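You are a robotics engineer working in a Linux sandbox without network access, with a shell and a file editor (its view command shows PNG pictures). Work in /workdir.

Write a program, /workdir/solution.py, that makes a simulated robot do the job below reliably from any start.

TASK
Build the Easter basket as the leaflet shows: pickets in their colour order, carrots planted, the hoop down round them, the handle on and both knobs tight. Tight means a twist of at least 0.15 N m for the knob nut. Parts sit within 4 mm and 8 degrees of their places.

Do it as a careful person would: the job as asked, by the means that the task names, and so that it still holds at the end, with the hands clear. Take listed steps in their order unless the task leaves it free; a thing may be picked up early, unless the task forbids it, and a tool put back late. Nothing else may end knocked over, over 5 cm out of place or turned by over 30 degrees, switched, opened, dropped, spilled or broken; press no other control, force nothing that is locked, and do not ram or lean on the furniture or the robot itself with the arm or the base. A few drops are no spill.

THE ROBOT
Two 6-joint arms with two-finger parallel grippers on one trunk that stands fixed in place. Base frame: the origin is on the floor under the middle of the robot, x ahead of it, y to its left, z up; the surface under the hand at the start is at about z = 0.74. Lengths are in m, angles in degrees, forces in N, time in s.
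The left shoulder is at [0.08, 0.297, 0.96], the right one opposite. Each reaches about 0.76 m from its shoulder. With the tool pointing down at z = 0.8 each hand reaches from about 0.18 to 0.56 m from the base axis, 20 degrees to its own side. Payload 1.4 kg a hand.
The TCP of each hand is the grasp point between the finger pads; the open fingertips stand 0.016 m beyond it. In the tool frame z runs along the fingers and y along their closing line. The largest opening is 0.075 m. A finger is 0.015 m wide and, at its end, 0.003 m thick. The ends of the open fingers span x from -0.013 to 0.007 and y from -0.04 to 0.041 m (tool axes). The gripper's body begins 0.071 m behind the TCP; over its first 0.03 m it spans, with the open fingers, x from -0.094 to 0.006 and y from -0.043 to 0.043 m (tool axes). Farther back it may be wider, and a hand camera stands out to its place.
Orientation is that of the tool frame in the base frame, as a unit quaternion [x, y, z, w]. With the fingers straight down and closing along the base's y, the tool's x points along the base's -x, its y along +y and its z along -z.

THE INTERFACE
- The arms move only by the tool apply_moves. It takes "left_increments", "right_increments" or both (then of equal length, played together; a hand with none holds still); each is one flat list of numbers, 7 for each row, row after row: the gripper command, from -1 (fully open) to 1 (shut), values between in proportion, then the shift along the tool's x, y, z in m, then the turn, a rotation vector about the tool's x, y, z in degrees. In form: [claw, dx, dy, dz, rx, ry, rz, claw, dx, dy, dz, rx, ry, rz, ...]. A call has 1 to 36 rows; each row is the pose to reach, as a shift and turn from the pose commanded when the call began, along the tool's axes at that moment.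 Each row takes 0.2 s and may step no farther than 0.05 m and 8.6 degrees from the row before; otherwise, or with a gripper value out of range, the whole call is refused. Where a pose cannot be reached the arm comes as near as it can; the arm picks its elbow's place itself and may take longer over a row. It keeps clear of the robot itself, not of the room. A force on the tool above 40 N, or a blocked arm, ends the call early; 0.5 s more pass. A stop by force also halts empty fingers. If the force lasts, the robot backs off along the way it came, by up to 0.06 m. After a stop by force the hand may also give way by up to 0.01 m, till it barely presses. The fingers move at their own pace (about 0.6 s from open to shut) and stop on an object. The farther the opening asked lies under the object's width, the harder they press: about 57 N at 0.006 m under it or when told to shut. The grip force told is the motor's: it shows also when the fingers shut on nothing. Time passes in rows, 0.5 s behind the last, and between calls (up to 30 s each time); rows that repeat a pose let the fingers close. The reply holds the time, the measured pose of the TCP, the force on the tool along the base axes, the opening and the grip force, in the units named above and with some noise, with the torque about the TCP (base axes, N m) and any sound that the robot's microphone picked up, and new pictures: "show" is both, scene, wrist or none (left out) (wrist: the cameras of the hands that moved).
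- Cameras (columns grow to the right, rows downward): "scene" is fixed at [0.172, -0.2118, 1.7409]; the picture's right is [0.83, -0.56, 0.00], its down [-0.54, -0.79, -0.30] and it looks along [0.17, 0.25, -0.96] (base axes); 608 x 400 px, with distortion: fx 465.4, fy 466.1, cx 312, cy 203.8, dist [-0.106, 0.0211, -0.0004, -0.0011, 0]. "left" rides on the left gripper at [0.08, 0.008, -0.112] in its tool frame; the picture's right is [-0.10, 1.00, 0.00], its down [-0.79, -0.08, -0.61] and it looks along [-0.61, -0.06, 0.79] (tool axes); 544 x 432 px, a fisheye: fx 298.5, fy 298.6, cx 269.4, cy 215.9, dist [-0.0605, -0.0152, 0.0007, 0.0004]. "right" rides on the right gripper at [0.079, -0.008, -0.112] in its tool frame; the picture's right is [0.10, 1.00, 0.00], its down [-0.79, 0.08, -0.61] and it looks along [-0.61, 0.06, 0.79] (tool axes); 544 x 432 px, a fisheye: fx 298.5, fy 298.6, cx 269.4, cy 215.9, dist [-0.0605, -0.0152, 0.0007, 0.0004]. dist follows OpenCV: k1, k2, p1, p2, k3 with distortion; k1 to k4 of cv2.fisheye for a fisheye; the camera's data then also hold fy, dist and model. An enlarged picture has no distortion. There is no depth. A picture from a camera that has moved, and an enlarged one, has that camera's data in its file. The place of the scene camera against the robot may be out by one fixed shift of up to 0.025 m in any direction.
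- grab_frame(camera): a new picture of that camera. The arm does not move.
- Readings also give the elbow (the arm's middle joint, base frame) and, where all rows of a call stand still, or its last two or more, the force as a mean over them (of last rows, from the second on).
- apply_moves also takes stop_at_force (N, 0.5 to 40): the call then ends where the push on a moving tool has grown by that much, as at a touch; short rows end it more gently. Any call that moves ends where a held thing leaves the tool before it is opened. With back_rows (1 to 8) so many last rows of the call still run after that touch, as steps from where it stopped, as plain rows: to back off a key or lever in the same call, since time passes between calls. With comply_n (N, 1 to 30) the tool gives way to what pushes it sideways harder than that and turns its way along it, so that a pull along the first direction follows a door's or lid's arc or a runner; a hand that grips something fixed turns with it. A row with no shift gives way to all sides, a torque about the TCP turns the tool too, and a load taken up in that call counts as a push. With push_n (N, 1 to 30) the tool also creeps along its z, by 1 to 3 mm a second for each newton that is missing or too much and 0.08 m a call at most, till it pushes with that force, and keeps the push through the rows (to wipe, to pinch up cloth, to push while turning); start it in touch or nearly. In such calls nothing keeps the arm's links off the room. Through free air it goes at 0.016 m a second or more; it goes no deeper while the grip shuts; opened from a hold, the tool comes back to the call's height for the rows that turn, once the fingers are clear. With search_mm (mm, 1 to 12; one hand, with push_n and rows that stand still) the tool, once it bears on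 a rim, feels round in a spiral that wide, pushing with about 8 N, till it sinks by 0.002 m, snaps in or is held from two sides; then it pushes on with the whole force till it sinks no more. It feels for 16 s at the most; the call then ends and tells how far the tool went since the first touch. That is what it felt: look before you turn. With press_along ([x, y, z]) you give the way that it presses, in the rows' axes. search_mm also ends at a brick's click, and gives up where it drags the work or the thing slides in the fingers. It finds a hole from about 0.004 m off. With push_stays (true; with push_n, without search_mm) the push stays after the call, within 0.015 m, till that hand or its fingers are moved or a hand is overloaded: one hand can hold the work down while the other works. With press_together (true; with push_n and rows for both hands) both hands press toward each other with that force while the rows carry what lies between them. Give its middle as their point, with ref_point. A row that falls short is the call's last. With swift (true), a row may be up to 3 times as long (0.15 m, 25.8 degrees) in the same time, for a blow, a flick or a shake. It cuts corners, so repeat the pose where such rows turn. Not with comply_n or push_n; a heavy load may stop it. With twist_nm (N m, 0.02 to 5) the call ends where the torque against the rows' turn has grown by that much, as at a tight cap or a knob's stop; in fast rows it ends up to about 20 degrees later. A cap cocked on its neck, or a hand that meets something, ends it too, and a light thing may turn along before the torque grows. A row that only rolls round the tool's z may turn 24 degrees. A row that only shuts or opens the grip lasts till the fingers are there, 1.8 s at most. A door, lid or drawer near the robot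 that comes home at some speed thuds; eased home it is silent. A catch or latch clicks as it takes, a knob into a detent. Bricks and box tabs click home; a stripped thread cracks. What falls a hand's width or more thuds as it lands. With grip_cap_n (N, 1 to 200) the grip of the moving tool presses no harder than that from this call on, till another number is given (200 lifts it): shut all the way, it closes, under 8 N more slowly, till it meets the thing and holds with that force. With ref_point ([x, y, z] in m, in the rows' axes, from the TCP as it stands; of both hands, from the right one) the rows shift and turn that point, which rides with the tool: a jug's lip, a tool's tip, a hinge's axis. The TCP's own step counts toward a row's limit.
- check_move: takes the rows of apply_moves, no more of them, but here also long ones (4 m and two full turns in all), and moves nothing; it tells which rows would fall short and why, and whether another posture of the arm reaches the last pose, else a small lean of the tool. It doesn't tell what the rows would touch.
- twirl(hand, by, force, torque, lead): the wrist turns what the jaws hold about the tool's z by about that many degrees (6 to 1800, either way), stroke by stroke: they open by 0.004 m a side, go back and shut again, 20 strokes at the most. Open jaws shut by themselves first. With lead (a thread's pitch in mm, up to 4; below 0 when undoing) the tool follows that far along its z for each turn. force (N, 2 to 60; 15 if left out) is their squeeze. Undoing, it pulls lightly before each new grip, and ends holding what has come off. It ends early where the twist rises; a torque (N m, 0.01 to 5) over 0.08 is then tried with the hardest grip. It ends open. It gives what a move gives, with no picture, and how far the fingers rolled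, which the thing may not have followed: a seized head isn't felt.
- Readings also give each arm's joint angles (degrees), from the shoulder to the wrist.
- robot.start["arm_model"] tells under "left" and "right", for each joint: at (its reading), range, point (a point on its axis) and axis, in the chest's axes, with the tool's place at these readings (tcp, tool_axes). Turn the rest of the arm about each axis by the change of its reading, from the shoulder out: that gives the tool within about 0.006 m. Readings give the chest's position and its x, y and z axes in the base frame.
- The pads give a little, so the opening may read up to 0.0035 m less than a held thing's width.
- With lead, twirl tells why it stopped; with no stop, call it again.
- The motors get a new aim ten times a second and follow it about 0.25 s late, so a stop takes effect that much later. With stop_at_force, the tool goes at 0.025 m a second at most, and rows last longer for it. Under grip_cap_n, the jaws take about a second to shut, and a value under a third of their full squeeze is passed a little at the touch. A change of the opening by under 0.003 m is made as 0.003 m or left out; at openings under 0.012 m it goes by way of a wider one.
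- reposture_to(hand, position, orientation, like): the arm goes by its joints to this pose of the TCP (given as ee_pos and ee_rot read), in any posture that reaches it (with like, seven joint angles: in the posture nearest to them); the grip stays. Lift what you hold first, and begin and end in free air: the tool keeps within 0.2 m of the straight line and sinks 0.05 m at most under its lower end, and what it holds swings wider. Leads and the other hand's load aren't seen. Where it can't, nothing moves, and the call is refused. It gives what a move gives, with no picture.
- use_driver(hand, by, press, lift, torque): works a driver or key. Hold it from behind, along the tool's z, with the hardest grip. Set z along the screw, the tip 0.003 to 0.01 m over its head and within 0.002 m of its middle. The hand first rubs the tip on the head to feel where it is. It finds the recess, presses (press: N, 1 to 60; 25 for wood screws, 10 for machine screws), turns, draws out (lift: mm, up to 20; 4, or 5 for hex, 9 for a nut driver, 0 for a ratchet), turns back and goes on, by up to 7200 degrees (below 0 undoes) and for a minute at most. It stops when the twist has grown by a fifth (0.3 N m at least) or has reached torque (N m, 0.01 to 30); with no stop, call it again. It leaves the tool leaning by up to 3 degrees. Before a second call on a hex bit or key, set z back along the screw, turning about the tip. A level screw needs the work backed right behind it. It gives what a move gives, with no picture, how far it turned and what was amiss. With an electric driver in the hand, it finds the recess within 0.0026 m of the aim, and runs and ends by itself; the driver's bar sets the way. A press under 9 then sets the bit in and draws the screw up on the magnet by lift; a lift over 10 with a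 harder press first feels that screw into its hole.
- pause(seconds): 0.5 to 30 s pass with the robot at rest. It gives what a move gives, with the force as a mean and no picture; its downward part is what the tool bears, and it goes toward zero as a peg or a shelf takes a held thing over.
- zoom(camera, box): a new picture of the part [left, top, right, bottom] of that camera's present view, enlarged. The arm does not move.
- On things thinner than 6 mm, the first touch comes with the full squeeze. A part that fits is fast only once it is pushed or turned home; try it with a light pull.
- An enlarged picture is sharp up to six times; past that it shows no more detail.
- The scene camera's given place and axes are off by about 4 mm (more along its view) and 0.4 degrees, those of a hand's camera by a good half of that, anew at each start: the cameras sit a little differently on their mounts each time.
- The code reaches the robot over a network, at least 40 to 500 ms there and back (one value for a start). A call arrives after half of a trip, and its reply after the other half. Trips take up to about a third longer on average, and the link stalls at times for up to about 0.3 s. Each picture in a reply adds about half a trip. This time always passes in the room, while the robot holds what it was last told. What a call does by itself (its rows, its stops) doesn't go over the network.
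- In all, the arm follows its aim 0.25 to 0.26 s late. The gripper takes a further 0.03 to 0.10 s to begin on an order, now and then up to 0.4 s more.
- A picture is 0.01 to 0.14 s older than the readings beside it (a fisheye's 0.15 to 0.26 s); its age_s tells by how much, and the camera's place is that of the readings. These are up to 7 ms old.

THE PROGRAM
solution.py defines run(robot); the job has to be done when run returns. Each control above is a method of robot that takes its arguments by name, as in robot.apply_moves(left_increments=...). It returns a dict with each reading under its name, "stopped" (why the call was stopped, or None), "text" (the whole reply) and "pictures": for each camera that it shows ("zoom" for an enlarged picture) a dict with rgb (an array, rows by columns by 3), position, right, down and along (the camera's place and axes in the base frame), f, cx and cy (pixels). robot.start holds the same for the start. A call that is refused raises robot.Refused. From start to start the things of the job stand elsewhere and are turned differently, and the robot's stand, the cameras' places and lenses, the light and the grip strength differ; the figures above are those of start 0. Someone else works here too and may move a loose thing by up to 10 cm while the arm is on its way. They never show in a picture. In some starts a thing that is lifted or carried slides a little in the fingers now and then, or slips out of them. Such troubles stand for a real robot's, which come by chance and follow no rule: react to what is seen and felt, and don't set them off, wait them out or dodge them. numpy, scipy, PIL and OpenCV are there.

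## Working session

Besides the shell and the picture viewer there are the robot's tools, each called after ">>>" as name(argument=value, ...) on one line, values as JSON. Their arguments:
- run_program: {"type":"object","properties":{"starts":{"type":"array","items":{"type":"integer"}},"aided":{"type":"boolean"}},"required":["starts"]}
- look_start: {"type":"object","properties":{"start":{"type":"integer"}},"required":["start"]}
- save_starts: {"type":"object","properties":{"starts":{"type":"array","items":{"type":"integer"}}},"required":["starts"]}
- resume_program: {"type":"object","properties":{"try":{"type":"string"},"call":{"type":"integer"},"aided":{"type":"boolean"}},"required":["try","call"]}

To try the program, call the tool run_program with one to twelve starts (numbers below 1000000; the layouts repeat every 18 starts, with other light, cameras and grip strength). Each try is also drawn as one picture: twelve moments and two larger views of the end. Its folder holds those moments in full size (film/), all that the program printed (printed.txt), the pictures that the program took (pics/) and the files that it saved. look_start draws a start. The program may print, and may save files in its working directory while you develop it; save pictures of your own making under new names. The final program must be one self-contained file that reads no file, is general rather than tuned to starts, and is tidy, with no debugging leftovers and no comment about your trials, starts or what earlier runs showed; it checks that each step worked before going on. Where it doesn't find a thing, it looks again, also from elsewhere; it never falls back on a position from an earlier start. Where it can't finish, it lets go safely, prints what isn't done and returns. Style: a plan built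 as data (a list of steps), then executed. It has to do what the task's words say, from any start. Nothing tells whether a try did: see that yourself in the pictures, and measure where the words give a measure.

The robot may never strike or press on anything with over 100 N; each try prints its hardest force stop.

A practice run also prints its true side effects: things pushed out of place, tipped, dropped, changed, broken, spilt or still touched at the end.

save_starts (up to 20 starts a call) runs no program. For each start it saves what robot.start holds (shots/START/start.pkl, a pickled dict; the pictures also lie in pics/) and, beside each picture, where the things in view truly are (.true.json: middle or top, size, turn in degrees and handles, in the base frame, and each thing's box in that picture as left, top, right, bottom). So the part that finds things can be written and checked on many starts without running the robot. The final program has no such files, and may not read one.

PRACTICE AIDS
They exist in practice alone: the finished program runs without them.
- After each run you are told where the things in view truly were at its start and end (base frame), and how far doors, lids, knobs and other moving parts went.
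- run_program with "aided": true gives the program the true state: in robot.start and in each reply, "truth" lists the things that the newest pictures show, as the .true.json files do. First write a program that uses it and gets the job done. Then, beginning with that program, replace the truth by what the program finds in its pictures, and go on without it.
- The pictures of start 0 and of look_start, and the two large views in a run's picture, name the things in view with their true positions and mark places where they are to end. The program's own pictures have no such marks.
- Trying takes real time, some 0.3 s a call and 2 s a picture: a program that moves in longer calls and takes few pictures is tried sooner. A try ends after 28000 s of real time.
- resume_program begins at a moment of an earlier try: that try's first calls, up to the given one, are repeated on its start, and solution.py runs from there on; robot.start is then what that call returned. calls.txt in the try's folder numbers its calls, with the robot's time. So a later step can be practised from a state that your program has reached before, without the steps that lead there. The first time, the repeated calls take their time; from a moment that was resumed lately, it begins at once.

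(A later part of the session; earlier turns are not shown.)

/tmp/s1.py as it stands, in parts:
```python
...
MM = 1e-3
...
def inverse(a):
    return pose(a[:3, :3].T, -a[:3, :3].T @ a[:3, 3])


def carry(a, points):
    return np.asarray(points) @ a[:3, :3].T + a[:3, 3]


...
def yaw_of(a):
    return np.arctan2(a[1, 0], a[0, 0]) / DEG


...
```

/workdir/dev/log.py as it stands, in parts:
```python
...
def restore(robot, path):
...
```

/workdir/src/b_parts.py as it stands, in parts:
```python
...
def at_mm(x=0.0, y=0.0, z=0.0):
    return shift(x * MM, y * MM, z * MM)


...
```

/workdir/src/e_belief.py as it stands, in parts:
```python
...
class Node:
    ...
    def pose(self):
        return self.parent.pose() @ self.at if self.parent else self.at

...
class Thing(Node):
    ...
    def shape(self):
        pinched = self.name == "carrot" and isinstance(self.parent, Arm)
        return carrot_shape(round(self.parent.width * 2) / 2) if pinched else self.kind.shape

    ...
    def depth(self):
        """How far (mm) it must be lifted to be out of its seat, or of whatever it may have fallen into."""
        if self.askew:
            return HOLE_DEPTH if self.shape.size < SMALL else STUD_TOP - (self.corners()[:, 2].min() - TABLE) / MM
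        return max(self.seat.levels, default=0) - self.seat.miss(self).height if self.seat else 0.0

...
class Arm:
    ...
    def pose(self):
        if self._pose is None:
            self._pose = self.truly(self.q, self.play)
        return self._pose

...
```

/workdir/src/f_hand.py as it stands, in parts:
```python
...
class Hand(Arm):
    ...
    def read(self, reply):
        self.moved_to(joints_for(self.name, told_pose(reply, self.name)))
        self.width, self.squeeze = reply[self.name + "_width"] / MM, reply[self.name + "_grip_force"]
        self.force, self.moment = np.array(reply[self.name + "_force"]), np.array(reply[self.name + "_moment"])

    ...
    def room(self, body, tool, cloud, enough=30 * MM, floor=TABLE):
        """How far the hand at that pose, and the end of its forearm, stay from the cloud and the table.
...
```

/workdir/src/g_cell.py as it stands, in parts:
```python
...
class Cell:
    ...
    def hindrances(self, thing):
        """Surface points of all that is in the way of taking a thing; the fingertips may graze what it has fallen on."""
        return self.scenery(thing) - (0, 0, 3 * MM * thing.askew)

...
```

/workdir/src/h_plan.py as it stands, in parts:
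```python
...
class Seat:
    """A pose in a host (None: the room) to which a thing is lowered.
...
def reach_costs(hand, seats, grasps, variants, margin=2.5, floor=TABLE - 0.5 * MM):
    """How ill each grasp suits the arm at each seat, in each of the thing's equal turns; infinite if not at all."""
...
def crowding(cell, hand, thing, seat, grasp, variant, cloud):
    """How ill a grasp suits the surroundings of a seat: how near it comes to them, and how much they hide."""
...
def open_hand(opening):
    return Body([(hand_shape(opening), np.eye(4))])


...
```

```bash
cd /workdir && cat src/g_cell.py; sed -n 1,202p src/b_parts.py
```

```text
# ---------------------------------------------------------------- looking

class Cell:
    """The robot, its cameras and the things before it."""

    def __init__(self, robot):
        self.robot, self.belief, self.things, self.kinds = robot, Belief(), [], kinds()
        self.hands = {name: Hand(self, name, robot.start) for name in HANDS}
        self.lenses = {name: Lens(picture) for name, picture in robot.start["pictures"].items()}
        self.balance = {name: table_tone(picture) for name, picture in robot.start["pictures"].items()}
        self.mounts = {name: inverse(told_pose(robot.start, name)) @ self.lenses[name].told for name in HANDS}
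        self.cameras = {name: Node(self.belief, self.mounts[name], doubt(2.2, 0.25), self.hands[name]) for name in HANDS}
        self.cameras["scene"] = Node(self.belief, self.lenses["scene"].told, doubt(15, 0.5))
        self.trunk, self.backdrop = self.add("trunk"), self.add("backdrop")
        self.trunk.at, self.trunk.found, self.ground = at_mm(-10, 0, 5), True, np.zeros((0, 2))

    def add(self, kind):
        self.things.append(Thing(self.belief, self.kinds[kind]))
        return self.things[-1]

    def call(self, method, **arguments):
        try:
            reply = getattr(self.robot, method)(**arguments)
        except self.robot.Refused as refusal:
            raise Trouble(f"{method} was refused: {refusal}") from None
        for name, hand in self.hands.items():
            if name + "_force" in reply:
                hand.read(reply)
        return reply

    def riders(self, node):
        return [thing for thing in self.things if thing.rides_on(node)]

    def scenery(self, without):
        """Surface points of all things, less one and what rides on it."""
        return np.vstack([carry(t.pose(), t.shape.skin) for t in self.things
                          if t.found and t is not without and not t.rides_on(without)])

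    def hindrances(self, thing):
        """Surface points of all that is in the way of taking a thing; the fingertips may graze what it has fallen on."""
        return self.scenery(thing) - (0, 0, 3 * MM * thing.askew)

    def cloud(self, hand):
        """Surface points of all that stands in this hand's way."""
        return np.vstack([self.scenery(hand)] + [other.berth(other.pose()) for other in self.hands.values() if other is not hand])

    def note_ground(self, *things):
        """Where a part of the kit has stood is free table; the leaflet stands behind all of that."""
        self.ground = np.vstack([self.ground] + [t.corners()[:, :2] for t in things])
        self.backdrop.at, self.backdrop.found = shift(self.ground[:, 0].max() + 18 * MM, 0, TABLE), True

    def view(self, camera, points=None):
        """A new picture, enlarged on these points of the room if any are given."""
        if points is None:
            picture = self.call("grab_frame", camera=camera)["pictures"][camera]
        else:
            lens = self.lenses[camera]
            pixels = lens.project(carry(inverse(self.cameras[camera].pose()), points))
            half = np.clip(np.ptp(pixels, axis=0).max() / 2 + 10, 46, 150)
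            middle = np.clip((pixels.min(0) + pixels.max(0)) / 2, half, lens.size - half)
            picture = self.call("zoom", camera=camera, box=[int(v) for v in (*middle - half, *middle + half)])["pictures"]["zoom"]
        view = View(camera, picture, self.balance[camera])
        if camera in self.hands:
            self.hands[camera].moved_to(joints_for(camera, view.told @ inverse(self.mounts[camera])))
            view.steady = bool(self.hands[camera].q[2] > STEADY_ELBOW)
        return view

    def screens(self, camera, node):
        """The things that may hide a node from a camera at that pose."""
        return [(t.shape, inverse(node.pose() if t.rides_on(node) else camera) @ t.pose(), t.rides_on(node))
                for t in self.things if (t.found or t.rides_on(node)) and t not in (node, self.backdrop)]

    def fit(self, view, node, shape, spread):
        camera = self.cameras[view.camera].pose()
        hands = [(hand_shape(round(h.width)), inverse(camera) @ h.pose(), False) for h in self.hands.values() if h is not node]
        fit = track(view, shape, inverse(camera) @ node.pose(), spread + doubt(0.15, 0.1), self.screens(camera, node) + hands)
        soften = np.linalg.inv(np.eye(6) + fit.information @ self.vagueness(node, fit.place))
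        fit.information, fit.pull = soften @ fit.information, soften @ fit.pull
        return fit

    def vagueness(self, node, place):
        """What one picture hardly tells: how a round thing is turned, how a standing carrot slants, and how far a small
        thing in the fingers is from the camera."""
        floor = doubt(0.08, (0.06, 0.06, 1000 if node in self.things and node.kind.round else 0.06))
        if node.name == "carrot":
            floor = floor + (doubt_at(at_mm(z=-75), 0.3, (8, 8, 0)) if node.seat else doubt(0.4, 0.5))
        if isinstance(node.parent, Arm) and node.shape.size < SMALL:
            sight = unit(inverse(place)[:3, 3])
            aside = unit(np.cross(sight, (0, 0, 1)))
            vague = block_diag([sight * 15 * MM, np.cross(aside, sight) * 0.3 * MM], np.cross(sight, (0, 0, 10 * DEG)))
            floor = floor + vague.T @ vague
        return floor

    def accept(self, view, node, fit):
        self.belief.learn(self.cameras[view.camera], node, fit.place, fit.information, fit.pull)

    def measure(self, view, thing):
        """Learn a thing's pose from a view. False if it is not about where it is believed, None if it is out of sight."""
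        expected, spread = self.belief.expect(self.cameras[view.camera], thing)
        fit = self.fit(view, thing, thing.shape, spread)
        if fit.count < (15 if fit.seen > 0.1 else 40) or np.trace(spread[:3, :3]) > (thing.shape.size / 2) ** 2:
            return None
        if fit.share < 0.85:
            wider = self.fit(view, thing, thing.shape, spread + thing.unrest())
            fit = wider if wider.share > fit.share + 0.06 and wider.count > 0.6 * fit.count else fit
        on_posts = thing.seat is not None and thing.shape.size > SMALL
        if fit.fair < 0.7 - 0.12 * min(thing.false_alarms + on_posts, 2):
            votes = [self.measure(view, rider) for rider in self.riders(thing) if rider.found]
            return None if votes.count(True) > votes.count(False) + 1 else False
        if fit.share < 0.45:
            return None
        if fit.surprise(expected, spread + doubt(0.15, 0.1), thing.unrest()) > 14:
            held, clear = isinstance(thing.parent, Arm), fit.share > 0.92
            own = held and thing.parent.name == view.camera
            if fit.count < (100 if on_posts else 25 if own and clear else 35) or held and not (own or clear):
                return None
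            thing.loosen(thing.unrest())
        self.accept(view, thing, fit)
        return True

    def seems_lifted(self, view, seat, height):
        """Whether a view shows that the host of a seat has been lifted by about that height."""
        host, fits = seat.host, []
        for at in (shift(z=height) @ host.at, host.at):
            host.at = at
            fits.append(self.fit(view, host, host.shape, doubt(3, 3)))
        fit = max(fits, key=lambda fit: fit.share * (fit.count > 25))
        seen = self.cameras[view.camera].pose() @ fit.place @ seat.at
        return fit.count > 25 and fit.share > 0.6 and seen[2, 3] - seat.pose()[2, 3] > height / 2

    def measure_fingers(self, view):
        hand = self.hands[view.camera]
        fit = self.fit(view, hand, hand_shape(round(hand.width)), self.belief.expect(self.cameras[view.camera], hand)[1])
        if fit.share > 0.7:
            self.accept(view, hand, fit)

    def check_bearings(self, view):
        """If none of three or more large things on the table shows where it should, it is the arm that is to be doubted."""
        misses = 0
        for thing in self.things:
            if thing.found and not thing.parent and thing.shape.size > SMALL and thing not in (self.trunk, self.backdrop):
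                fit = self.fit(view, thing, thing.shape, self.belief.expect(self.cameras[view.camera], thing)[1])
                if fit.count > 50 and fit.fair > 0.7:
                    return
                misses += fit.count > 50
        if misses > 2:
            self.hands[view.camera].loosen(0.2)

    def overlaps(self, thing):
        """Whether the thing is believed to be where another one is."""
        def apart(a, b):
            return Body([(a.shape, np.eye(4))]).clearance(a.pose(), carry(b.pose(), b.shape.skin), floor=0)

        return any(min(apart(thing, t), apart(t, thing)) < -4.5 * MM
                   or t.kind is thing.kind and np.linalg.norm(t.middle() - thing.middle()) < 12 * MM for t in self.things
                   if t.found and t not in (thing, thing.parent, self.backdrop, self.trunk) and not t.rides_on(thing))

    def covered(self, view, thing, counts):
        """The pixels of a view that show such solids of other things as count."""
        mask, back = np.zeros(view.size[::-1], np.uint8), inverse(self.cameras[view.camera].pose())
        for other in self.things:
            for solid in other.shape.solids if other.found and other not in (thing, self.backdrop, self.trunk) else ():
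                corners = carry(other.pose(), solid.corners)
                if counts(solid.paint, corners) and view.shows(carry(back, corners)).any():
                    cv2.fillConvexPoly(mask, cv2.convexHull(np.rint(view.project(carry(back, corners))).astype(np.int32)), 1)
        return mask

    def unexplained(self, view, thing, paint):
        """How much of a paint of the thing each pixel shows, but for that of other things."""
        return view.painted(paint) * (1 - self.covered(view, thing, lambda other, _: other == paint))

    def votes(self, view, thing):
        """For each paint of the thing, each pixel's vote in a poll."""
        hidden = self.covered(view, thing, lambda _, corners: corners[:, 2].max() > TABLE + 25 * MM)
        shown = np.array([self.unexplained(view, thing, paint) for paint in thing.kind.paints])
        return shown - 0.8 * (1 - shown) * (1 - np.maximum(hidden, view.painted("finger")))

    def floor(self, without):
        """For each cell of AREA, the height above which a thing may show."""
        floor = np.where(AREA[..., 0] < self.backdrop.at[0, 3] - 8 * MM, TABLE, np.inf)
        points = self.scenery(without)
        points = points[points[:, 2] < TABLE + 20 * MM]
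        np.maximum.at(floor, cell_of(points), points[:, 2])
        return cv2.erode(cv2.dilate(floor, np.ones((3, 3))), np.ones((5, 5))) - 2 * MM

    def unladen(self, view, thing, place):
        """The share of the parts in a rack that a view does not show, were the rack at that place."""
        middles = [carry(place @ t.at, t.shape.middle) for t in self.riders(thing)]
        if not (middles and thing.name.endswith("rack")):
            return 0.0
        return 1 - np.max([sampled(view.painted(p), view.project(np.array(middles))) for p in (*COLOURS, "carrot")], 0).mean()

    def spot(self, view, thing, allowed, rests, seats=()):
        """Look for a thing all over a view: on the table, and in these seats or part of the way into them."""
        def suppose(seat, at):
            if seat:
                thing.put(seat.host, at, doubt((0.4, 0.4, 3 if at[2, 3] > seat.at[2, 3] else 0), 0))
                thing.loosen(thing.unrest())
            else:
                thing.put(None, at, doubt_at(pose(at[:3, :3]), (60, 60, 0.2), (0.05, 0.05, 30)))
            thing.seat = seat
            return self.belief.expect(camera, thing)

        camera, best, before = self.cameras[view.camera], (0.74, None), thing.pose()
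        paint = self.unexplained(view, thing, thing.kind.paint)
        guesses = [(None, max(at @ thing.kind.variants, key=lambda turned: (turned * before)[:3, :3].sum()))
                   for at in likely_poses(view, camera.pose(), paint, thing.kind, rests, allowed)]
        guesses += [(seat, seat.at @ at_mm(z=z)) for seat in seats if seat.host.found
                    for z in np.arange(0, max(seat.levels) + 1, 6)]
        for seat, at in guesses:
            expected, spread = suppose(seat, at)
            fit = self.fit(view, thing, thing.shape, spread if seat else doubt_at(pose(at[:3, :3]), (4, 4, 6), (1.5, 1.5, 4)))
            merit = fit.share * min(1, 0.5 + fit.seen + 0.02 * len(self.riders(thing)))
            merit -= 0.25 * self.unladen(view, thing, fit.place)
            merit += (-0.06 if at[2, 3] > seat.at[2, 3] else 0.04) if seat else 0
            if (fit.count >= 25 and merit > best[0] and not self.overlaps(thing)
                    and fit.surprise(expected, spread, doubt(100, 30)) < (100 if view.camera == "scene" else 30)):
                best = merit, fit, seat, at
        thing.put(None, before, np.zeros((6, 6)))
        if best[1]:
            suppose(*best[2:])
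            self.accept(view, thing, best[1])
            thing.found = True
        return thing.found


# ---------------------------------------------------------------- the kit (mm)

PLATE, HOLE_DEPTH = 18.0, 12.0
POST_X, SHOULDER, POST_TOP, STUD_TOP = 78.0, 64.0, 135.0, 152.0
ROW_Y, SLOT_X, HOLE_X = 43.0, (-46.5, -15.5, 15.5, 46.5), (-40.0, 0.0, 40.0)
PICKET_LENGTH, HANDLE_FOOT, PITCH = 91.0, 8.0, 1.0
SMALL = 0.12
COLOURS = ("pink", "yellow", "blue", "lilac")
DOWN = pose(np.diag([-1.0, 1.0, -1.0]))
BALL = unit(block((-1, 0, 1), (-1, 0, 1), (-1, 0, 1)))


def at_mm(x=0.0, y=0.0, z=0.0):
    return shift(x * MM, y * MM, z * MM)


RACK_SLOTS = [at_mm(x, y, 6) @ about("z", 90) for x in (-66, -22, 22, 66) for y in (-26, 26)]
RACK_HOLES = [at_mm(x, 0, 6) for x in (-56, 0, 56)]


def base_shape():
    plate = Solid("wood", block((-92, 92), (-54, 54), (0, PLATE)))
    solids = [plate]
    for x in (-POST_X, POST_X):
        solids += [Solid("wood", lathe(((8.5, PLATE), (8.5, SHOULDER)), x)),
                   Solid("wood", lathe(((5.15, SHOULDER), (5.15, POST_TOP - 0.4)), x)),
                   Solid("brass", lathe(((2.9, POST_TOP), (2.9, STUD_TOP - 1.5), (1.8, STUD_TOP)), x))]
    holes = [(plate, rectangle(x, y, PLATE, 25.8, 5.7)) for x in SLOT_X for y in (-ROW_Y, ROW_Y)]
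    return Shape(solids, holes + [(plate, ring(6, PLATE, x, n=16)) for x in HOLE_X])


def picket_shape(colour):
    outline = ((-12.5, 0), (12.5, 0), (12.5, 77.3), (0, PICKET_LENGTH), (-12.5, 77.3))
    return Shape([Solid(colour, extruded(outline, -2.5, 2.5))], spacing=1.5 * MM, glossy=True)


def hoop_shape():
    ends = [Solid("white", block((s * 64.2, s * 92), (-47, 47), (0, 14))) for s in (-1, 1)]
    rails = [Solid("white", block((-92, 92), (s * 47, s * 51.5), (0, 14))) for s in (-1, 1)]
    return Shape(ends + rails, [(end, ring(5.9, 14, s * POST_X)) for end, s in zip(ends, (-1, 1))])


def handle_shape():
    ends = [Solid("white", block((s * 64, s * 92), (-9, 9), (0, HANDLE_FOOT))) for s in (-1, 1)]
    xs = np.linspace(-64, 64, 17)
    zs = 26 * np.cos(xs / 64 * np.pi / 2) ** 2
    arch = [Solid("white", extruded(((a, c), (b, d), (a, c + HANDLE_FOOT), (b, d + HANDLE_FOOT)), -9, 9))
            for a, b, c, d in zip(xs, xs[1:], zs, zs[1:])]
    return Shape(ends + arch, [(end, ring(3.65, HANDLE_FOOT, s * POST_X)) for end, s in zip(ends, (-1, 1))])


def nut_shape():
    profile = ((9.3, 0), (13.5, 4.6), (13.5, 15.7), (9.75, 21), (4, 23))
    return Shape([Solid("green", lathe(profile, n=32))], spacing=1.5 * MM)


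@functools.lru_cache(maxsize=None)
def carrot_shape(opening=None):
    """The felt carrot; fingers at that opening (mm) flatten it along its y."""
    flat = (1, np.clip((opening + 1.7) / 24, 0.4, 1) if opening else 1, 1)
    root = Solid("carrot", lathe(((4.85, 12), (7.35, 26), (9.2, 38), (11.5, 63), (11.5, 74.3), (8.6, 80.5))) * flat)
    peg = Solid("carrot", lathe(((4.85, 0), (4.85, 12))) * flat)
    leaves = Solid("green", lathe(((4.2, 80.5), (10.5, 95), (10.5, 103)), n=10) * flat)
    shape = Shape([root, peg, leaves], [(root, ring(4.7, 80.5) * flat)], spacing=2 * MM, give=(0.7 if opening else 0.25) * MM)
    shape.exposed &= shape.paint == "carrot"
    return shape


def rack_shape(length, width):
    return Shape([Solid("rack", block((-length / 2, length / 2), (-width / 2, width / 2), (0, 18.7)))])


def trunk_shape():
    """The robot's own body with a margin round it, in the base frame."""
    shoulders = [lathe(((70, 885), (70, 1070)), 60, y, n=12) for y in (-300, 300)]
    solids = [block((120, 171), (-480, 480), (782, 876)), lathe(((60, 885), (60, 1200)), n=8), *shoulders]
    return Shape([Solid("trunk", corners) for corners in solids], spacing=1.0, grain=11 * MM)


def backdrop_shape():
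    """The room that the leaning leaflet may take up behind the kit."""
    return Shape([Solid("leaflet", extruded(((0, 0), (150, 260), (152, 259), (2, 0)), -450, 450))], spacing=1.0, grain=14 * MM)


@functools.lru_cache(maxsize=None)
def hand_shape(opening):
    """The fingers at an opening in mm, the gripper's body, the wrist and the camera, in tool axes."""
    knee, waist, root = ((-21, -4, 0, 5), (6, -10.5, 0, 7.5)), (-48, -28, 2.7, 14), (-48, -60, 4, 24)
    pieces = (((-3, 16, 0, 2.8), (6, 16, 0, 2.8), *knee),
              (*knee, waist, root, (6, -50, 3, 24), (6, -60, 4, 24)),
              (waist, root, (-72, -42, 3, 20), (-96, -47, 4, 24), (-96, -60, 4, 24)))
    corners = [np.array([(x, side * (opening / 2 + y), z) for x, z, *ys in piece for y in ys])
               for side in (-1, 1) for piece in pieces]
    wide = max(opening / 2 + 24, 37)
    corners += [block((-96, 6), (-wide, wide), (-71, -60)), block((-94, 6), (-43, 43), (-101, -71)),
                lathe(((38, -205), (38, -101)), -44, n=8), block((-10, 70), (-12, 12), (-140, -112)),
                block((68, 104), (-24, 24), (-140, -114))]
    shape = Shape([Solid("finger", c) for c in corners], spacing=2.5 * MM, grain=9 * MM)
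    shape.exposed &= (shape.point[:, 2] > -36 * MM) & (shape.point[:, 0] > -45 * MM)
    return shape


@functools.lru_cache(maxsize=None)
def berth_shape(opening):
    """The hand with a margin round it."""
    solids = [(solid.corners[:, None] / MM + 42 * BALL).reshape(-1, 3) for solid in hand_shape(opening).solids]
    return Shape([Solid("finger", corners) for corners in solids], spacing=1.0, grain=14 * MM)


def grasp_frame(yaw=0.0, tilt=0.0, roll=0.0):
    """Fingers down, the camera looking toward `yaw`, the tips then swung aside by `roll` and forward by `tilt`."""
    return about("z", yaw) @ about("x", roll) @ about("y", -tilt) @ DOWN


class Grasp:
    """A way to hold a thing: the fingertips reach `past` mm beyond `point`, where it is `width` mm thick.

    In a rough grasp the thing sits less surely.
    """

    def __init__(self, point, frame, past, width, cost=0.0, squash=0.0, spare=14.0, approach=35.0, rough=False):
        self.at = at_mm(*point) @ frame @ at_mm(z=past - 16)
        self.width, self.cost, self.rough = width - squash, cost, rough
        self.wobble = (4, 3, 2) if rough else (1.7 if squash else 0.3, 1.5, 0.4)
        self.open, self.shut, self.approach = width + spare, self.width - 3 if squash else 0, approach
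        self.slack = width + 1.5 if squash else 0
        self.holding = self.width - 3.5, width + 3 + 4 * rough


class Kind:
    """A sort of thing: its shape, the turns that leave it the same, how it comes to lie and how it is held."""

    def __init__(self, name, shape, turns, rests=(), grasps=()):
        self.name, self.shape, self.grasps = name, shape, list(grasps)
        self.paints = list(dict.fromkeys(solid.paint for solid in shape.solids))
        self.paint = self.paints[0]
        self.variants = np.array([about("z", a) for a in np.arange(turns) * 360 / turns])
        self.round = turns > 2
        self.rests = [self.grounded(rest) for rest in (np.eye(4), *rests)]
        for grasp in self.grasps:
            x, y, z = carry(inverse(grasp.at), shape.skin).T / MM
            grasp.approach = max(grasp.approach, 30 - z[(abs(x + 3) < 12) & (abs(y) < 20)].min())

    def grounded(self, rest):
        """Turned like that, with its middle over the origin and its lowest point at height 0."""
        x, y, _ = carry(rest, self.shape.middle)
        return shift(-x, -y, -carry(rest, self.shape.corners)[:, 2].min()) @ rest

    def laid_down(self, at):
        """The way of lying on the table that comes nearest to a pose."""
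        x, y, _ = carry(at, self.shape.middle)
        ways = [rest @ variant for rest in self.rests for variant in self.variants]
        turns = [at[:2, :3] @ way[:2, :3].T for way in ways]
        ways = [lying(x, y, np.arctan2(t[1, 0] - t[0, 1], np.trace(t)) / DEG) @ way for t, way in zip(turns, ways)]
        return max(ways, key=lambda way: (way * at)[:3, :3].sum())


CARROT_TOP_GRASPS = [Grasp((0, 0, z), grasp_frame(0, t), 4, 22.5, abs(t - 10) / 40 + (z - 72) / 6, squash=1, spare=8, approach=50)
                     for z in (72, 77) for t in range(-30, 60, 10)]


def handle_grasps():
    """From above, a little from the side, and by the flat faces."""
    by_edges = [Grasp((0, 0, 30), grasp_frame(0, t, roll), 8, 18, t / 20 + abs(roll) / 8, rough=roll != 0)
                for roll in (-20, 0, 20) for t in range(0, 50, 10 if roll else 5)]
    return by_edges + [Grasp((0, 0, 30), grasp_frame(0, t, roll), 13, 8, 3 + abs(t) / 30, rough=True)
                       for roll in (-90, 90) for t in range(-15, 50, 15)]


def handle_hooks(end, side):
    """The shut fingers, reaching over the foot at that end of the handle to behind that side of it."""
    return [Grasp((end * POST_X, side * (14.5 + roll / 6), 4), about("x", side * roll) @ grasp_frame(yaw, t), 0, 0,
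                  roll / 30 + t / 30, spare=0) for roll in (30, 40, 50) for yaw in (0, 180) for t in (0, 10, 20, 30)]


def kinds():
    tilts = range(0, 50, 5)
    by_faces = [Grasp((0, 0, 77), grasp_frame(0, t), 10, 5, abs(t - 8) / 25) for t in range(-15, 50, 5)]
    by_faces += [Grasp((x, 0, 72), grasp_frame(0, t), 8, 5, 3, rough=True) for x in (-7, 7) for t in range(-15, 50, 15)]
    by_edges = [Grasp((0, 0, 60), grasp_frame(90, t), 8, 25, abs(t - 10) / 30, rough=True) for t in tilts]
    by_edges += [Grasp((0, 0, z), grasp_frame(90, t), past, 25, 2 + abs(z - 60) / 40, spare=spare, rough=True)
                 for z, spare in ((60, 14), (40, 10), (15, 10), (70, 8))
                 for t, past in ((-125, -2), (-90, 1.5), (-55, -2), (-45, -3.5), (65, 0.5), (90, 1.5), (115, 0.5))]
    made = [Kind(colour + " picket", picket_shape(colour), 2, [about("x", 90)], by_faces + by_edges) for colour in COLOURS]
    made += [
        Kind("carrot", carrot_shape(), 24, [about("x", 83)],
             [Grasp((0, 0, 68), grasp_frame(0, t), 6, 22.5, abs(t - 10) / 40, squash=9, spare=9.5) for t in range(-50, 75, 10)]),
        Kind("hoop", hoop_shape(), 2, [],
             [Grasp((0, 49.25, 7), grasp_frame(yaw, t), 4 - t / 12, 4.5, t / 20) for yaw in (0, 180) for t in tilts]),
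        Kind("handle", handle_shape(), 2, [about("x", 90)], handle_grasps()),
        Kind("knob nut", nut_shape(), 24, [about("x", 90), about("x", 180)],
             [Grasp((0, 0, 10), grasp_frame(0, t), 6.5 - t / 15, 27, abs(t - 5) / 20) for t in range(-45, 60, 5)]),
        Kind("base", base_shape(), 2, [],
             [Grasp((x, 0, 118), grasp_frame(side + askew, t), 10, 10.4, t / 30 + abs(askew) / 60, rough=abs(askew) > 30)
              for x in (-POST_X, POST_X) for side in (90, 270) for askew in range(-90, 90, 15) for t in range(0, 60, 10)]),
        Kind("picket rack", rack_shape(170, 100), 2),
        Kind("carrot rack", rack_shape(160, 48), 2),
        Kind("trunk", trunk_shape(), 1),
        Kind("backdrop", backdrop_shape(), 1)]
    return {kind.name: kind for kind in made}
```

```bash
cd /workdir && cat dev/q2.py | head -80; ls dev; ls runs/077_start2075/cp runs/077_start2083/cp runs/077_start2087/cp
```

```text
import sys, os; os.makedirs('/tmp/q', exist_ok=True); os.chdir('/tmp/q')
exec(open('/workdir/solution.py').read()); P=builtins.print
class R: start = {}; Refused = Exception
def why(job, th, seat, tag):
    G=th.kind.grasps; V=th.kind.variants
    for h in job.hands:
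        c=reach_costs(h,[seat],G,V)[0]; cl=job.cell.cloud(h,th); out=[]
        for g in range(len(G)):
            vs=[v for v in range(len(V)) if np.isfinite(c[g,v])]
            if vs:
                cs=[c[g,v]+crowding(job.cell,h,th,seat,G[g],V[v],cl) for v in vs]
                out.append('%d%s:%.1f'%(g,'*'*G[g].rough,min(cs)))
        P('  ',tag,h.name,' '.join(out))
for f in sys.argv[1:]:
    job = restore(R, '/workdir/runs/' + f); b = job.base
    k=min(job.undone()); todo=[g for g in job.seats[k] if g not in job.fitted]
    g,th=job.next_part(todo)
    P(f,'base',b.pose()[:2,3],'%.0f'%yaw_of(b.pose()),th.name,th.pose()[:3,3],'in',th.parent and th.parent.name,'goal',g.pose()[:3,3], [(t.name,t.pose()[:2,3].round(2).tolist(),round(yaw_of(t.pose()))) for t in job.loose[1:3]])
    if th.parent in job.hands:
        h=th.parent; gr=copy.copy(h.grasp); gr.at=inverse(th.at); P('  held', (gap(h.grasp.at, gr.at)/U6).round(1), 'slack now', h.slack(h.pose()))
        P('  ', reach_costs(h,[g],[gr],th.kind.variants,0)[0,0].round(1), [round(crowding(job.cell,h,th,g,gr,v,job.cell.cloud(h,th)),1) for v in th.kind.variants])
    else:
        for t in job.spare(g): why(job,t,Seat(None,t.pose(),[t.depth()]),'from %s'%t.pose()[:2,3])
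    why(job,th,g,'to')
_cfg.py
a1.py
a2.py
a3.py
a4.py
arms.pkl
arms2.pkl
b1.py
b2.py
b3.py
bl.py
c1.py
c2.py
c3.py
c4.py
cal.pkl
cam0.py
d1.py
ds.pkl
dv.py
e1.py
e2.py
e3.py
e4.py
ed.py
f1.py
f2.py
f3.py
g1.py
h1.py
h2.py
h3.py
h4.py
h5.py
h6.py
h7.py
h8.py
h9.py
hk1.py
hk2.py
hk3.py
hk4.py
hk5.py
hk6.py
k1.py
k2.py
k3.py
k4.py
k5.py
kin0.py
lf.py
log.py
m1.py
m2.py
m3.py
m4.py
m5.py
n1.py
n2.py
n3.py
n4.py
n5.py
n6.py
ok.py
probe.npy
probe2.pkl
q1.py
q10.py
q11.py
q12.py
q13.py
q2.py
q20.py
q21.py
q22.py
q23.py
q24.py
q25.py
q26.py
q27.py
q28.py
q3.py
q30.py
q31.py
q4.py
q5.py
q6.py
q7.py
q8.py
q9.py
rec.py
replay.py
rp2.py
s1.py
s2.py
s3.py
s4.py
s5.py
s6.py
s7.py
s8.py
s9.py
setup.py
sv
t1.py
t2.py
t3.py
t4.py
t5.py
t6.py
t7.py
t8.py
ts.py
tw.py
txt.py
u1.py
u2.py
u3.py
u4.py
views.pkl
w1.py
w2.py
w3.py
w4.py
w5.py
w6.py
w7.py
w8.py
x1.py
x2.py
x3.py
x4.py
x5.py
xlib.py
y1.py
y10.py
y2.py
y3.py
y4.py
y5.py
y6.py
y7.py
y8.py
y9.py
runs/077_start2075/cp:
116.pkl
142.pkl
171.pkl
19.pkl
60.pkl
89.pkl

runs/077_start2083/cp:
113.pkl
143.pkl
169.pkl
19.pkl
206.pkl
264.pkl
64.pkl
89.pkl

runs/077_start2087/cp:
125.pkl
161.pkl
187.pkl
19.pkl
221.pkl
253.pkl
283.pkl
309.pkl
344.pkl
400.pkl
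464.pkl
525.pkl
540.pkl
68.pkl
705.pkl
97.pkl
```

View /workdir/v/a.png

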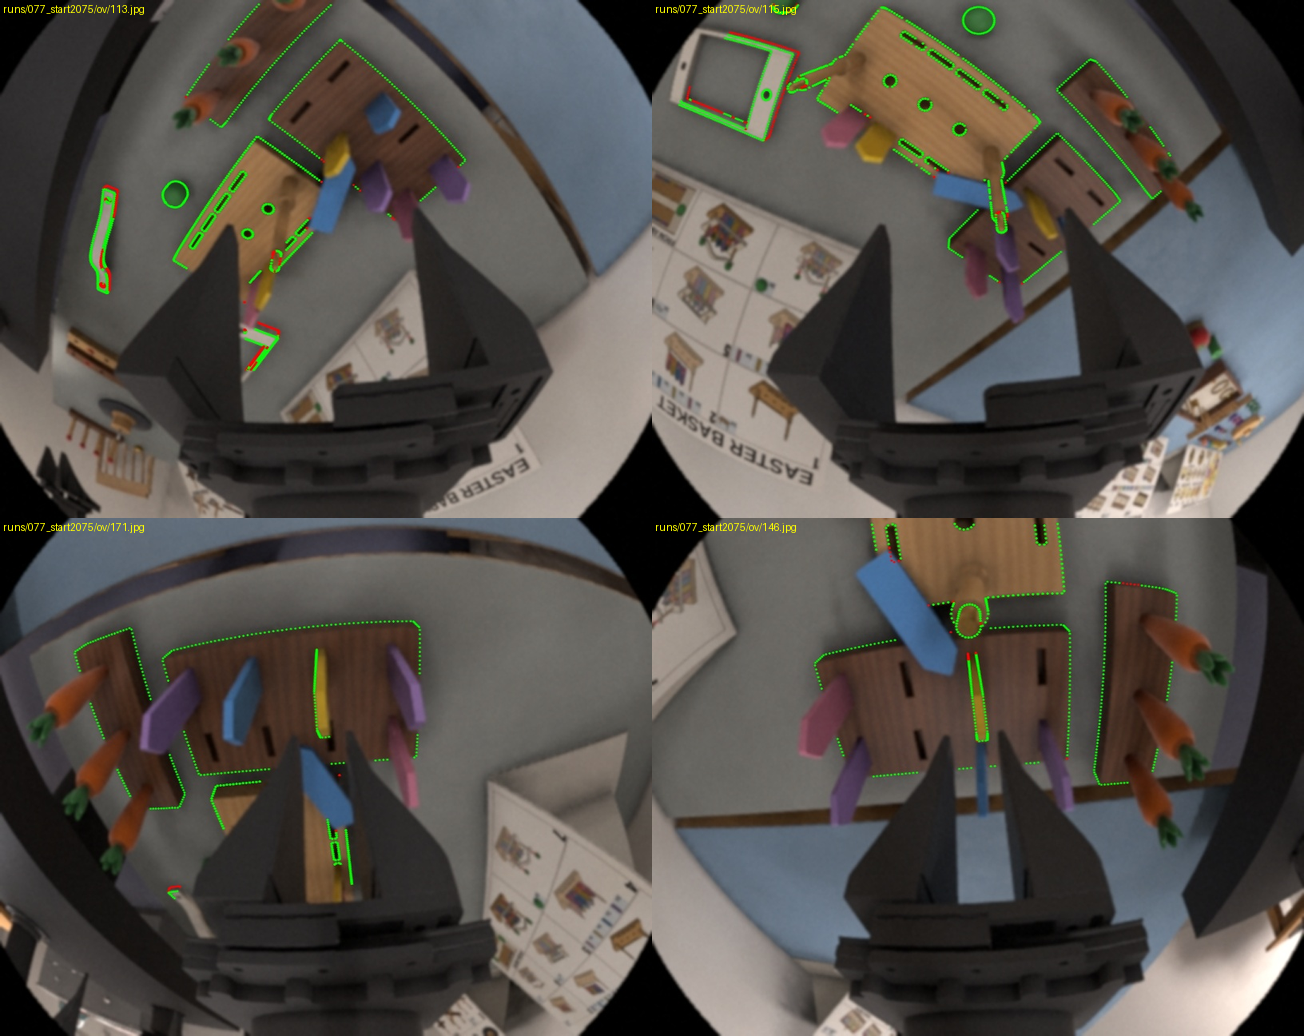

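```bash
cd /workdir && cat > dev/r1.py <<'E'
import sys
exec(open('/workdir/dev/q2.py').read().split('def why')[0])
job=restore(R,'/workdir/runs/077_start2075/cp/171.pkl')
th=[t for t in job.cell.things if t.askew][0]
P(th.name, th.pose().round(3), th.depth())
P('base', job.base.pose()[:3,3], yaw_of(job.base.pose()), 'rack', job.picket_rack.pose()[:3,3])
P('in base', (inverse(job.base.pose())@th.pose()).round(3))
G=th.kind.grasps; V=th.kind.variants; seat=Seat(None,th.pose(),[th.depth()])
cloud=job.cell.hindrances(th)
for h in job.hands:
    c=reach_costs(h,[seat],G,V)[0]
    for g in range(len(G)):
        for v in range(len(V)):
            if np.isfinite(c[g,v]):
                tool=th.pose()@V[v]@G[g].at
                rooms={}
                for t in job.cell.things:
                    if t.found and t is not th:
                        cl=carry(t.pose(),t.shape.skin)-(0,0,3*MM)
                        r=min(h.room(open_hand(round(G[g].open)),tool@at_mm(z=-b),cl,10*MM,floor=-1) for b in (0,17,35))
                        if r<4*MM: rooms[t.name]=round(r/MM,1)
                P(h.name,g,v,'z',(G[g].at[2,3]/MM).round(0),'dir',tool[:3,2].round(2),round(c[g,v],1),crowding(job.cell,h,th,seat,G[g],V[v],cloud),rooms)
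E
python3 dev/r1.py; grep -n "class Thing" -A62 src/e_belief.py
```

```text
blue picket [[ 0.919  0.041 -0.391  0.428]
 [ 0.391  0.02   0.92   0.089]
 [ 0.045 -0.999  0.002  0.76 ]
 [ 0.     0.     0.     1.   ]] 12.0
base [0.369 0.034 0.741] -90.08634969128796 rack [0.399 0.201 0.74 ]
in base [[-0.392 -0.021 -0.92  -0.055]
 [ 0.919  0.042 -0.393  0.059]
 [ 0.047 -0.999  0.003  0.019]
 [ 0.     0.     0.     1.   ]]
left 34 1 z 60.0 dir [ 0.04  0.02 -1.  ] 2.0 inf {'base': np.float32(-8.1), 'picket rack': np.float32(3.8)}
left 35 1 z 70.0 dir [ 0.26 -0.51 -0.82] 2.0 inf {'base': np.float32(-7.6), 'picket rack': np.float32(3.1)}
left 36 1 z 74.0 dir [ 0.31 -0.64 -0.71] 2.0 inf {'base': np.float32(-6.2), 'picket rack': np.float32(3.1), 'yellow picket': np.float32(-0.5), 'blue picket': np.float32(3.2)}
left 41 1 z 40.0 dir [ 0.04  0.02 -1.  ] 2.5 inf {'base': np.float32(-5.2), 'yellow picket': np.float32(-5.1)}
left 42 1 z 50.0 dir [ 0.26 -0.51 -0.82] 2.5 inf {'base': np.float32(-7.8), 'lilac picket': np.float32(2.0)}
left 43 1 z 54.0 dir [ 0.31 -0.64 -0.71] 2.5 inf {'base': np.float32(-5.9), 'blue picket': np.float32(3.1), 'lilac picket': np.float32(3.6)}
left 48 1 z 15.0 dir [ 0.04  0.02 -1.  ] 3.1 inf {'base': np.float32(1.7), 'pink picket': np.float32(-0.0), 'yellow picket': np.float32(-3.8)}
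left 49 1 z 25.0 dir [ 0.26 -0.51 -0.82] 3.1 inf {'base': np.float32(-7.9), 'blue picket': np.float32(-3.0), 'lilac picket': np.float32(0.5)}
left 50 1 z 29.0 dir [ 0.31 -0.64 -0.71] 3.1 inf {'base': np.float32(-8.1), 'blue picket': np.float32(-5.3), 'lilac picket': np.float32(0.5)}
left 55 1 z 70.0 dir [ 0.04  0.02 -1.  ] 2.3 inf {'base': np.float32(-8.1), 'picket rack': np.float32(2.4)}
left 56 1 z 80.0 dir [ 0.26 -0.51 -0.82] 2.3 inf {'base': np.float32(-5.2), 'picket rack': np.float32(2.8), 'yellow picket': np.float32(2.5)}
left 57 1 z 84.0 dir [ 0.31 -0.64 -0.71] 2.3 inf {'base': np.float32(-0.8), 'picket rack': np.float32(2.4), 'yellow picket': np.float32(2.3), 'blue picket': np.float32(-3.8)}
right 33 1 z 50.0 dir [-0.19  0.54 -0.82] 2.8 inf {'base': np.float32(0.1), 'pink picket': np.float32(-1.5), 'yellow picket': np.float32(-7.5)}
right 40 1 z 30.0 dir [-0.19  0.54 -0.82] 3.0 inf {'base': np.float32(0.5), 'pink picket': np.float32(-1.5), 'yellow picket': np.float32(-7.8)}
right 46 0 z 33.0 dir [-0.13  0.41 -0.9 ] 5.5 inf {'base': np.float32(-8.1)}
right 47 1 z 5.0 dir [-0.19  0.54 -0.82] 3.4 inf {'base': np.float32(3.1), 'pink picket': np.float32(-1.5), 'yellow picket': np.float32(-5.4)}
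right 48 1 z 15.0 dir [ 0.04  0.02 -1.  ] 6.7 inf {'base': np.float32(1.7), 'pink picket': np.float32(-0.0), 'yellow picket': np.float32(-3.8)}
right 53 0 z 8.0 dir [-0.13  0.41 -0.9 ] 4.2 inf {'base': np.float32(-6.4)}
right 54 1 z 60.0 dir [-0.19  0.54 -0.82] 3.3 inf {'base': np.float32(0.8), 'pink picket': np.float32(-1.5), 'yellow picket': np.float32(-7.8)}
97:class Thing(Node):
98-    def __init__(self, belief, kind):
99-        super().__init__(belief, np.eye(4), np.zeros((6, 6)))
100-        self.kind, self.name = kind, kind.name
101-        self.found, self.fallen, self.askew, self.seat, self.false_alarms = False, False, False, None, 0
102-
103-    @property
104-    def shape(self):
105-        pinched = self.name == "carrot" and isinstance(self.parent, Arm)
106-        return carrot_shape(round(self.parent.width * 2) / 2) if pinched else self.kind.shape
107-
108-    def put(self, parent, at, cover):
109-        super().put(parent, at, cover)
110-        self.seat, self.askew = None, False
111-
112-    def loosen(self, cover):
113-        free = np.r_[np.ones(5), not self.kind.round]
114-        super().loosen(cover * free * free[:, None])
115-
116-    def turn_round(self):
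117-        """Swap the names of its two equal ends."""
118-        signs = np.array([-1, -1, 1, -1, -1, 1])
119-        self.belief.cover[self.block] *= signs[:, None]
120-        self.belief.cover[:, self.block] *= signs
121-        self.at = self.at @ about("z", 180)
122-
123-    def middle(self):
124-        return carry(self.pose(), self.shape.middle)
125-
126-    def corners(self):
127-        return carry(self.pose(), self.shape.corners)
128-
129-    def depth(self):
130-        """How far (mm) it must be lifted to be out of its seat, or of whatever it may have fallen into."""
131-        if self.askew:
132-            return HOLE_DEPTH if self.shape.size < SMALL else STUD_TOP - (self.corners()[:, 2].min() - TABLE) / MM
133-        return max(self.seat.levels, default=0) - self.seat.miss(self).height if self.seat else 0.0
134-
135-    def leaning(self, height):
136-        """The pose of its seat, moved with its lean: tilted for a round thing, else shifted as far as it leans at that height."""
137-        if self.kind.round:
138-            return self.pose() @ about("z", -yaw_of(inverse(self.seat.pose()) @ self.pose()))
139-        return shift(*carry(self.pose(), (0, 0, height)) - carry(self.seat.pose(), (0, 0, height))) @ self.seat.pose()
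140-
141-    def unrest(self):
142-        """How it may have moved unnoticed: in the fingers, in its seat, on other things, or on the table."""
143-        if isinstance(self.parent, Arm):
144-            by_faces = self.name.endswith("picket") and not self.parent.grasp.rough
145-            return doubt_at(self.at, (4, 0.5, 4), (0.6, 7, 0.8) if by_faces else (2, 7, 1.5))
146-        if self.parent:
147-            return doubt((0.3, 0.3, 0.5), (5, 5, 1) if self.name == "carrot" else (3, 3, 1))
148-        if self.askew:
149-            return doubt_at(shift(*-self.shape.middle), 4, 8)
150-        return doubt_at(pose(self.at[:3, :3]), (6, 6, 0), (0, 0, 5))
151-
152-
153-class Arm:
154-    """Where the tool truly is, given the motors' readings: a model whose errors the pictures teach."""
155-
156-    SPREADS = {"offset": np.array([1.5, 1.2, 1.5, 2.5, 2.5, 1.5]), "scale": np.full(6, 0.012),
157-               "sag": np.array([0, 0.1, 0.3, 0.5, 0.2, 0]), "backlash": np.full(6, 0.04),
158-               "footing": np.r_[np.array([6, 4, 3]) * MM, np.array([0.35, 0.35, 0]) * DEG],
159-               "lean": np.array([0.5, 1.2, 0.3, 0.4, 1.0, 0.2]) * DEG,
```

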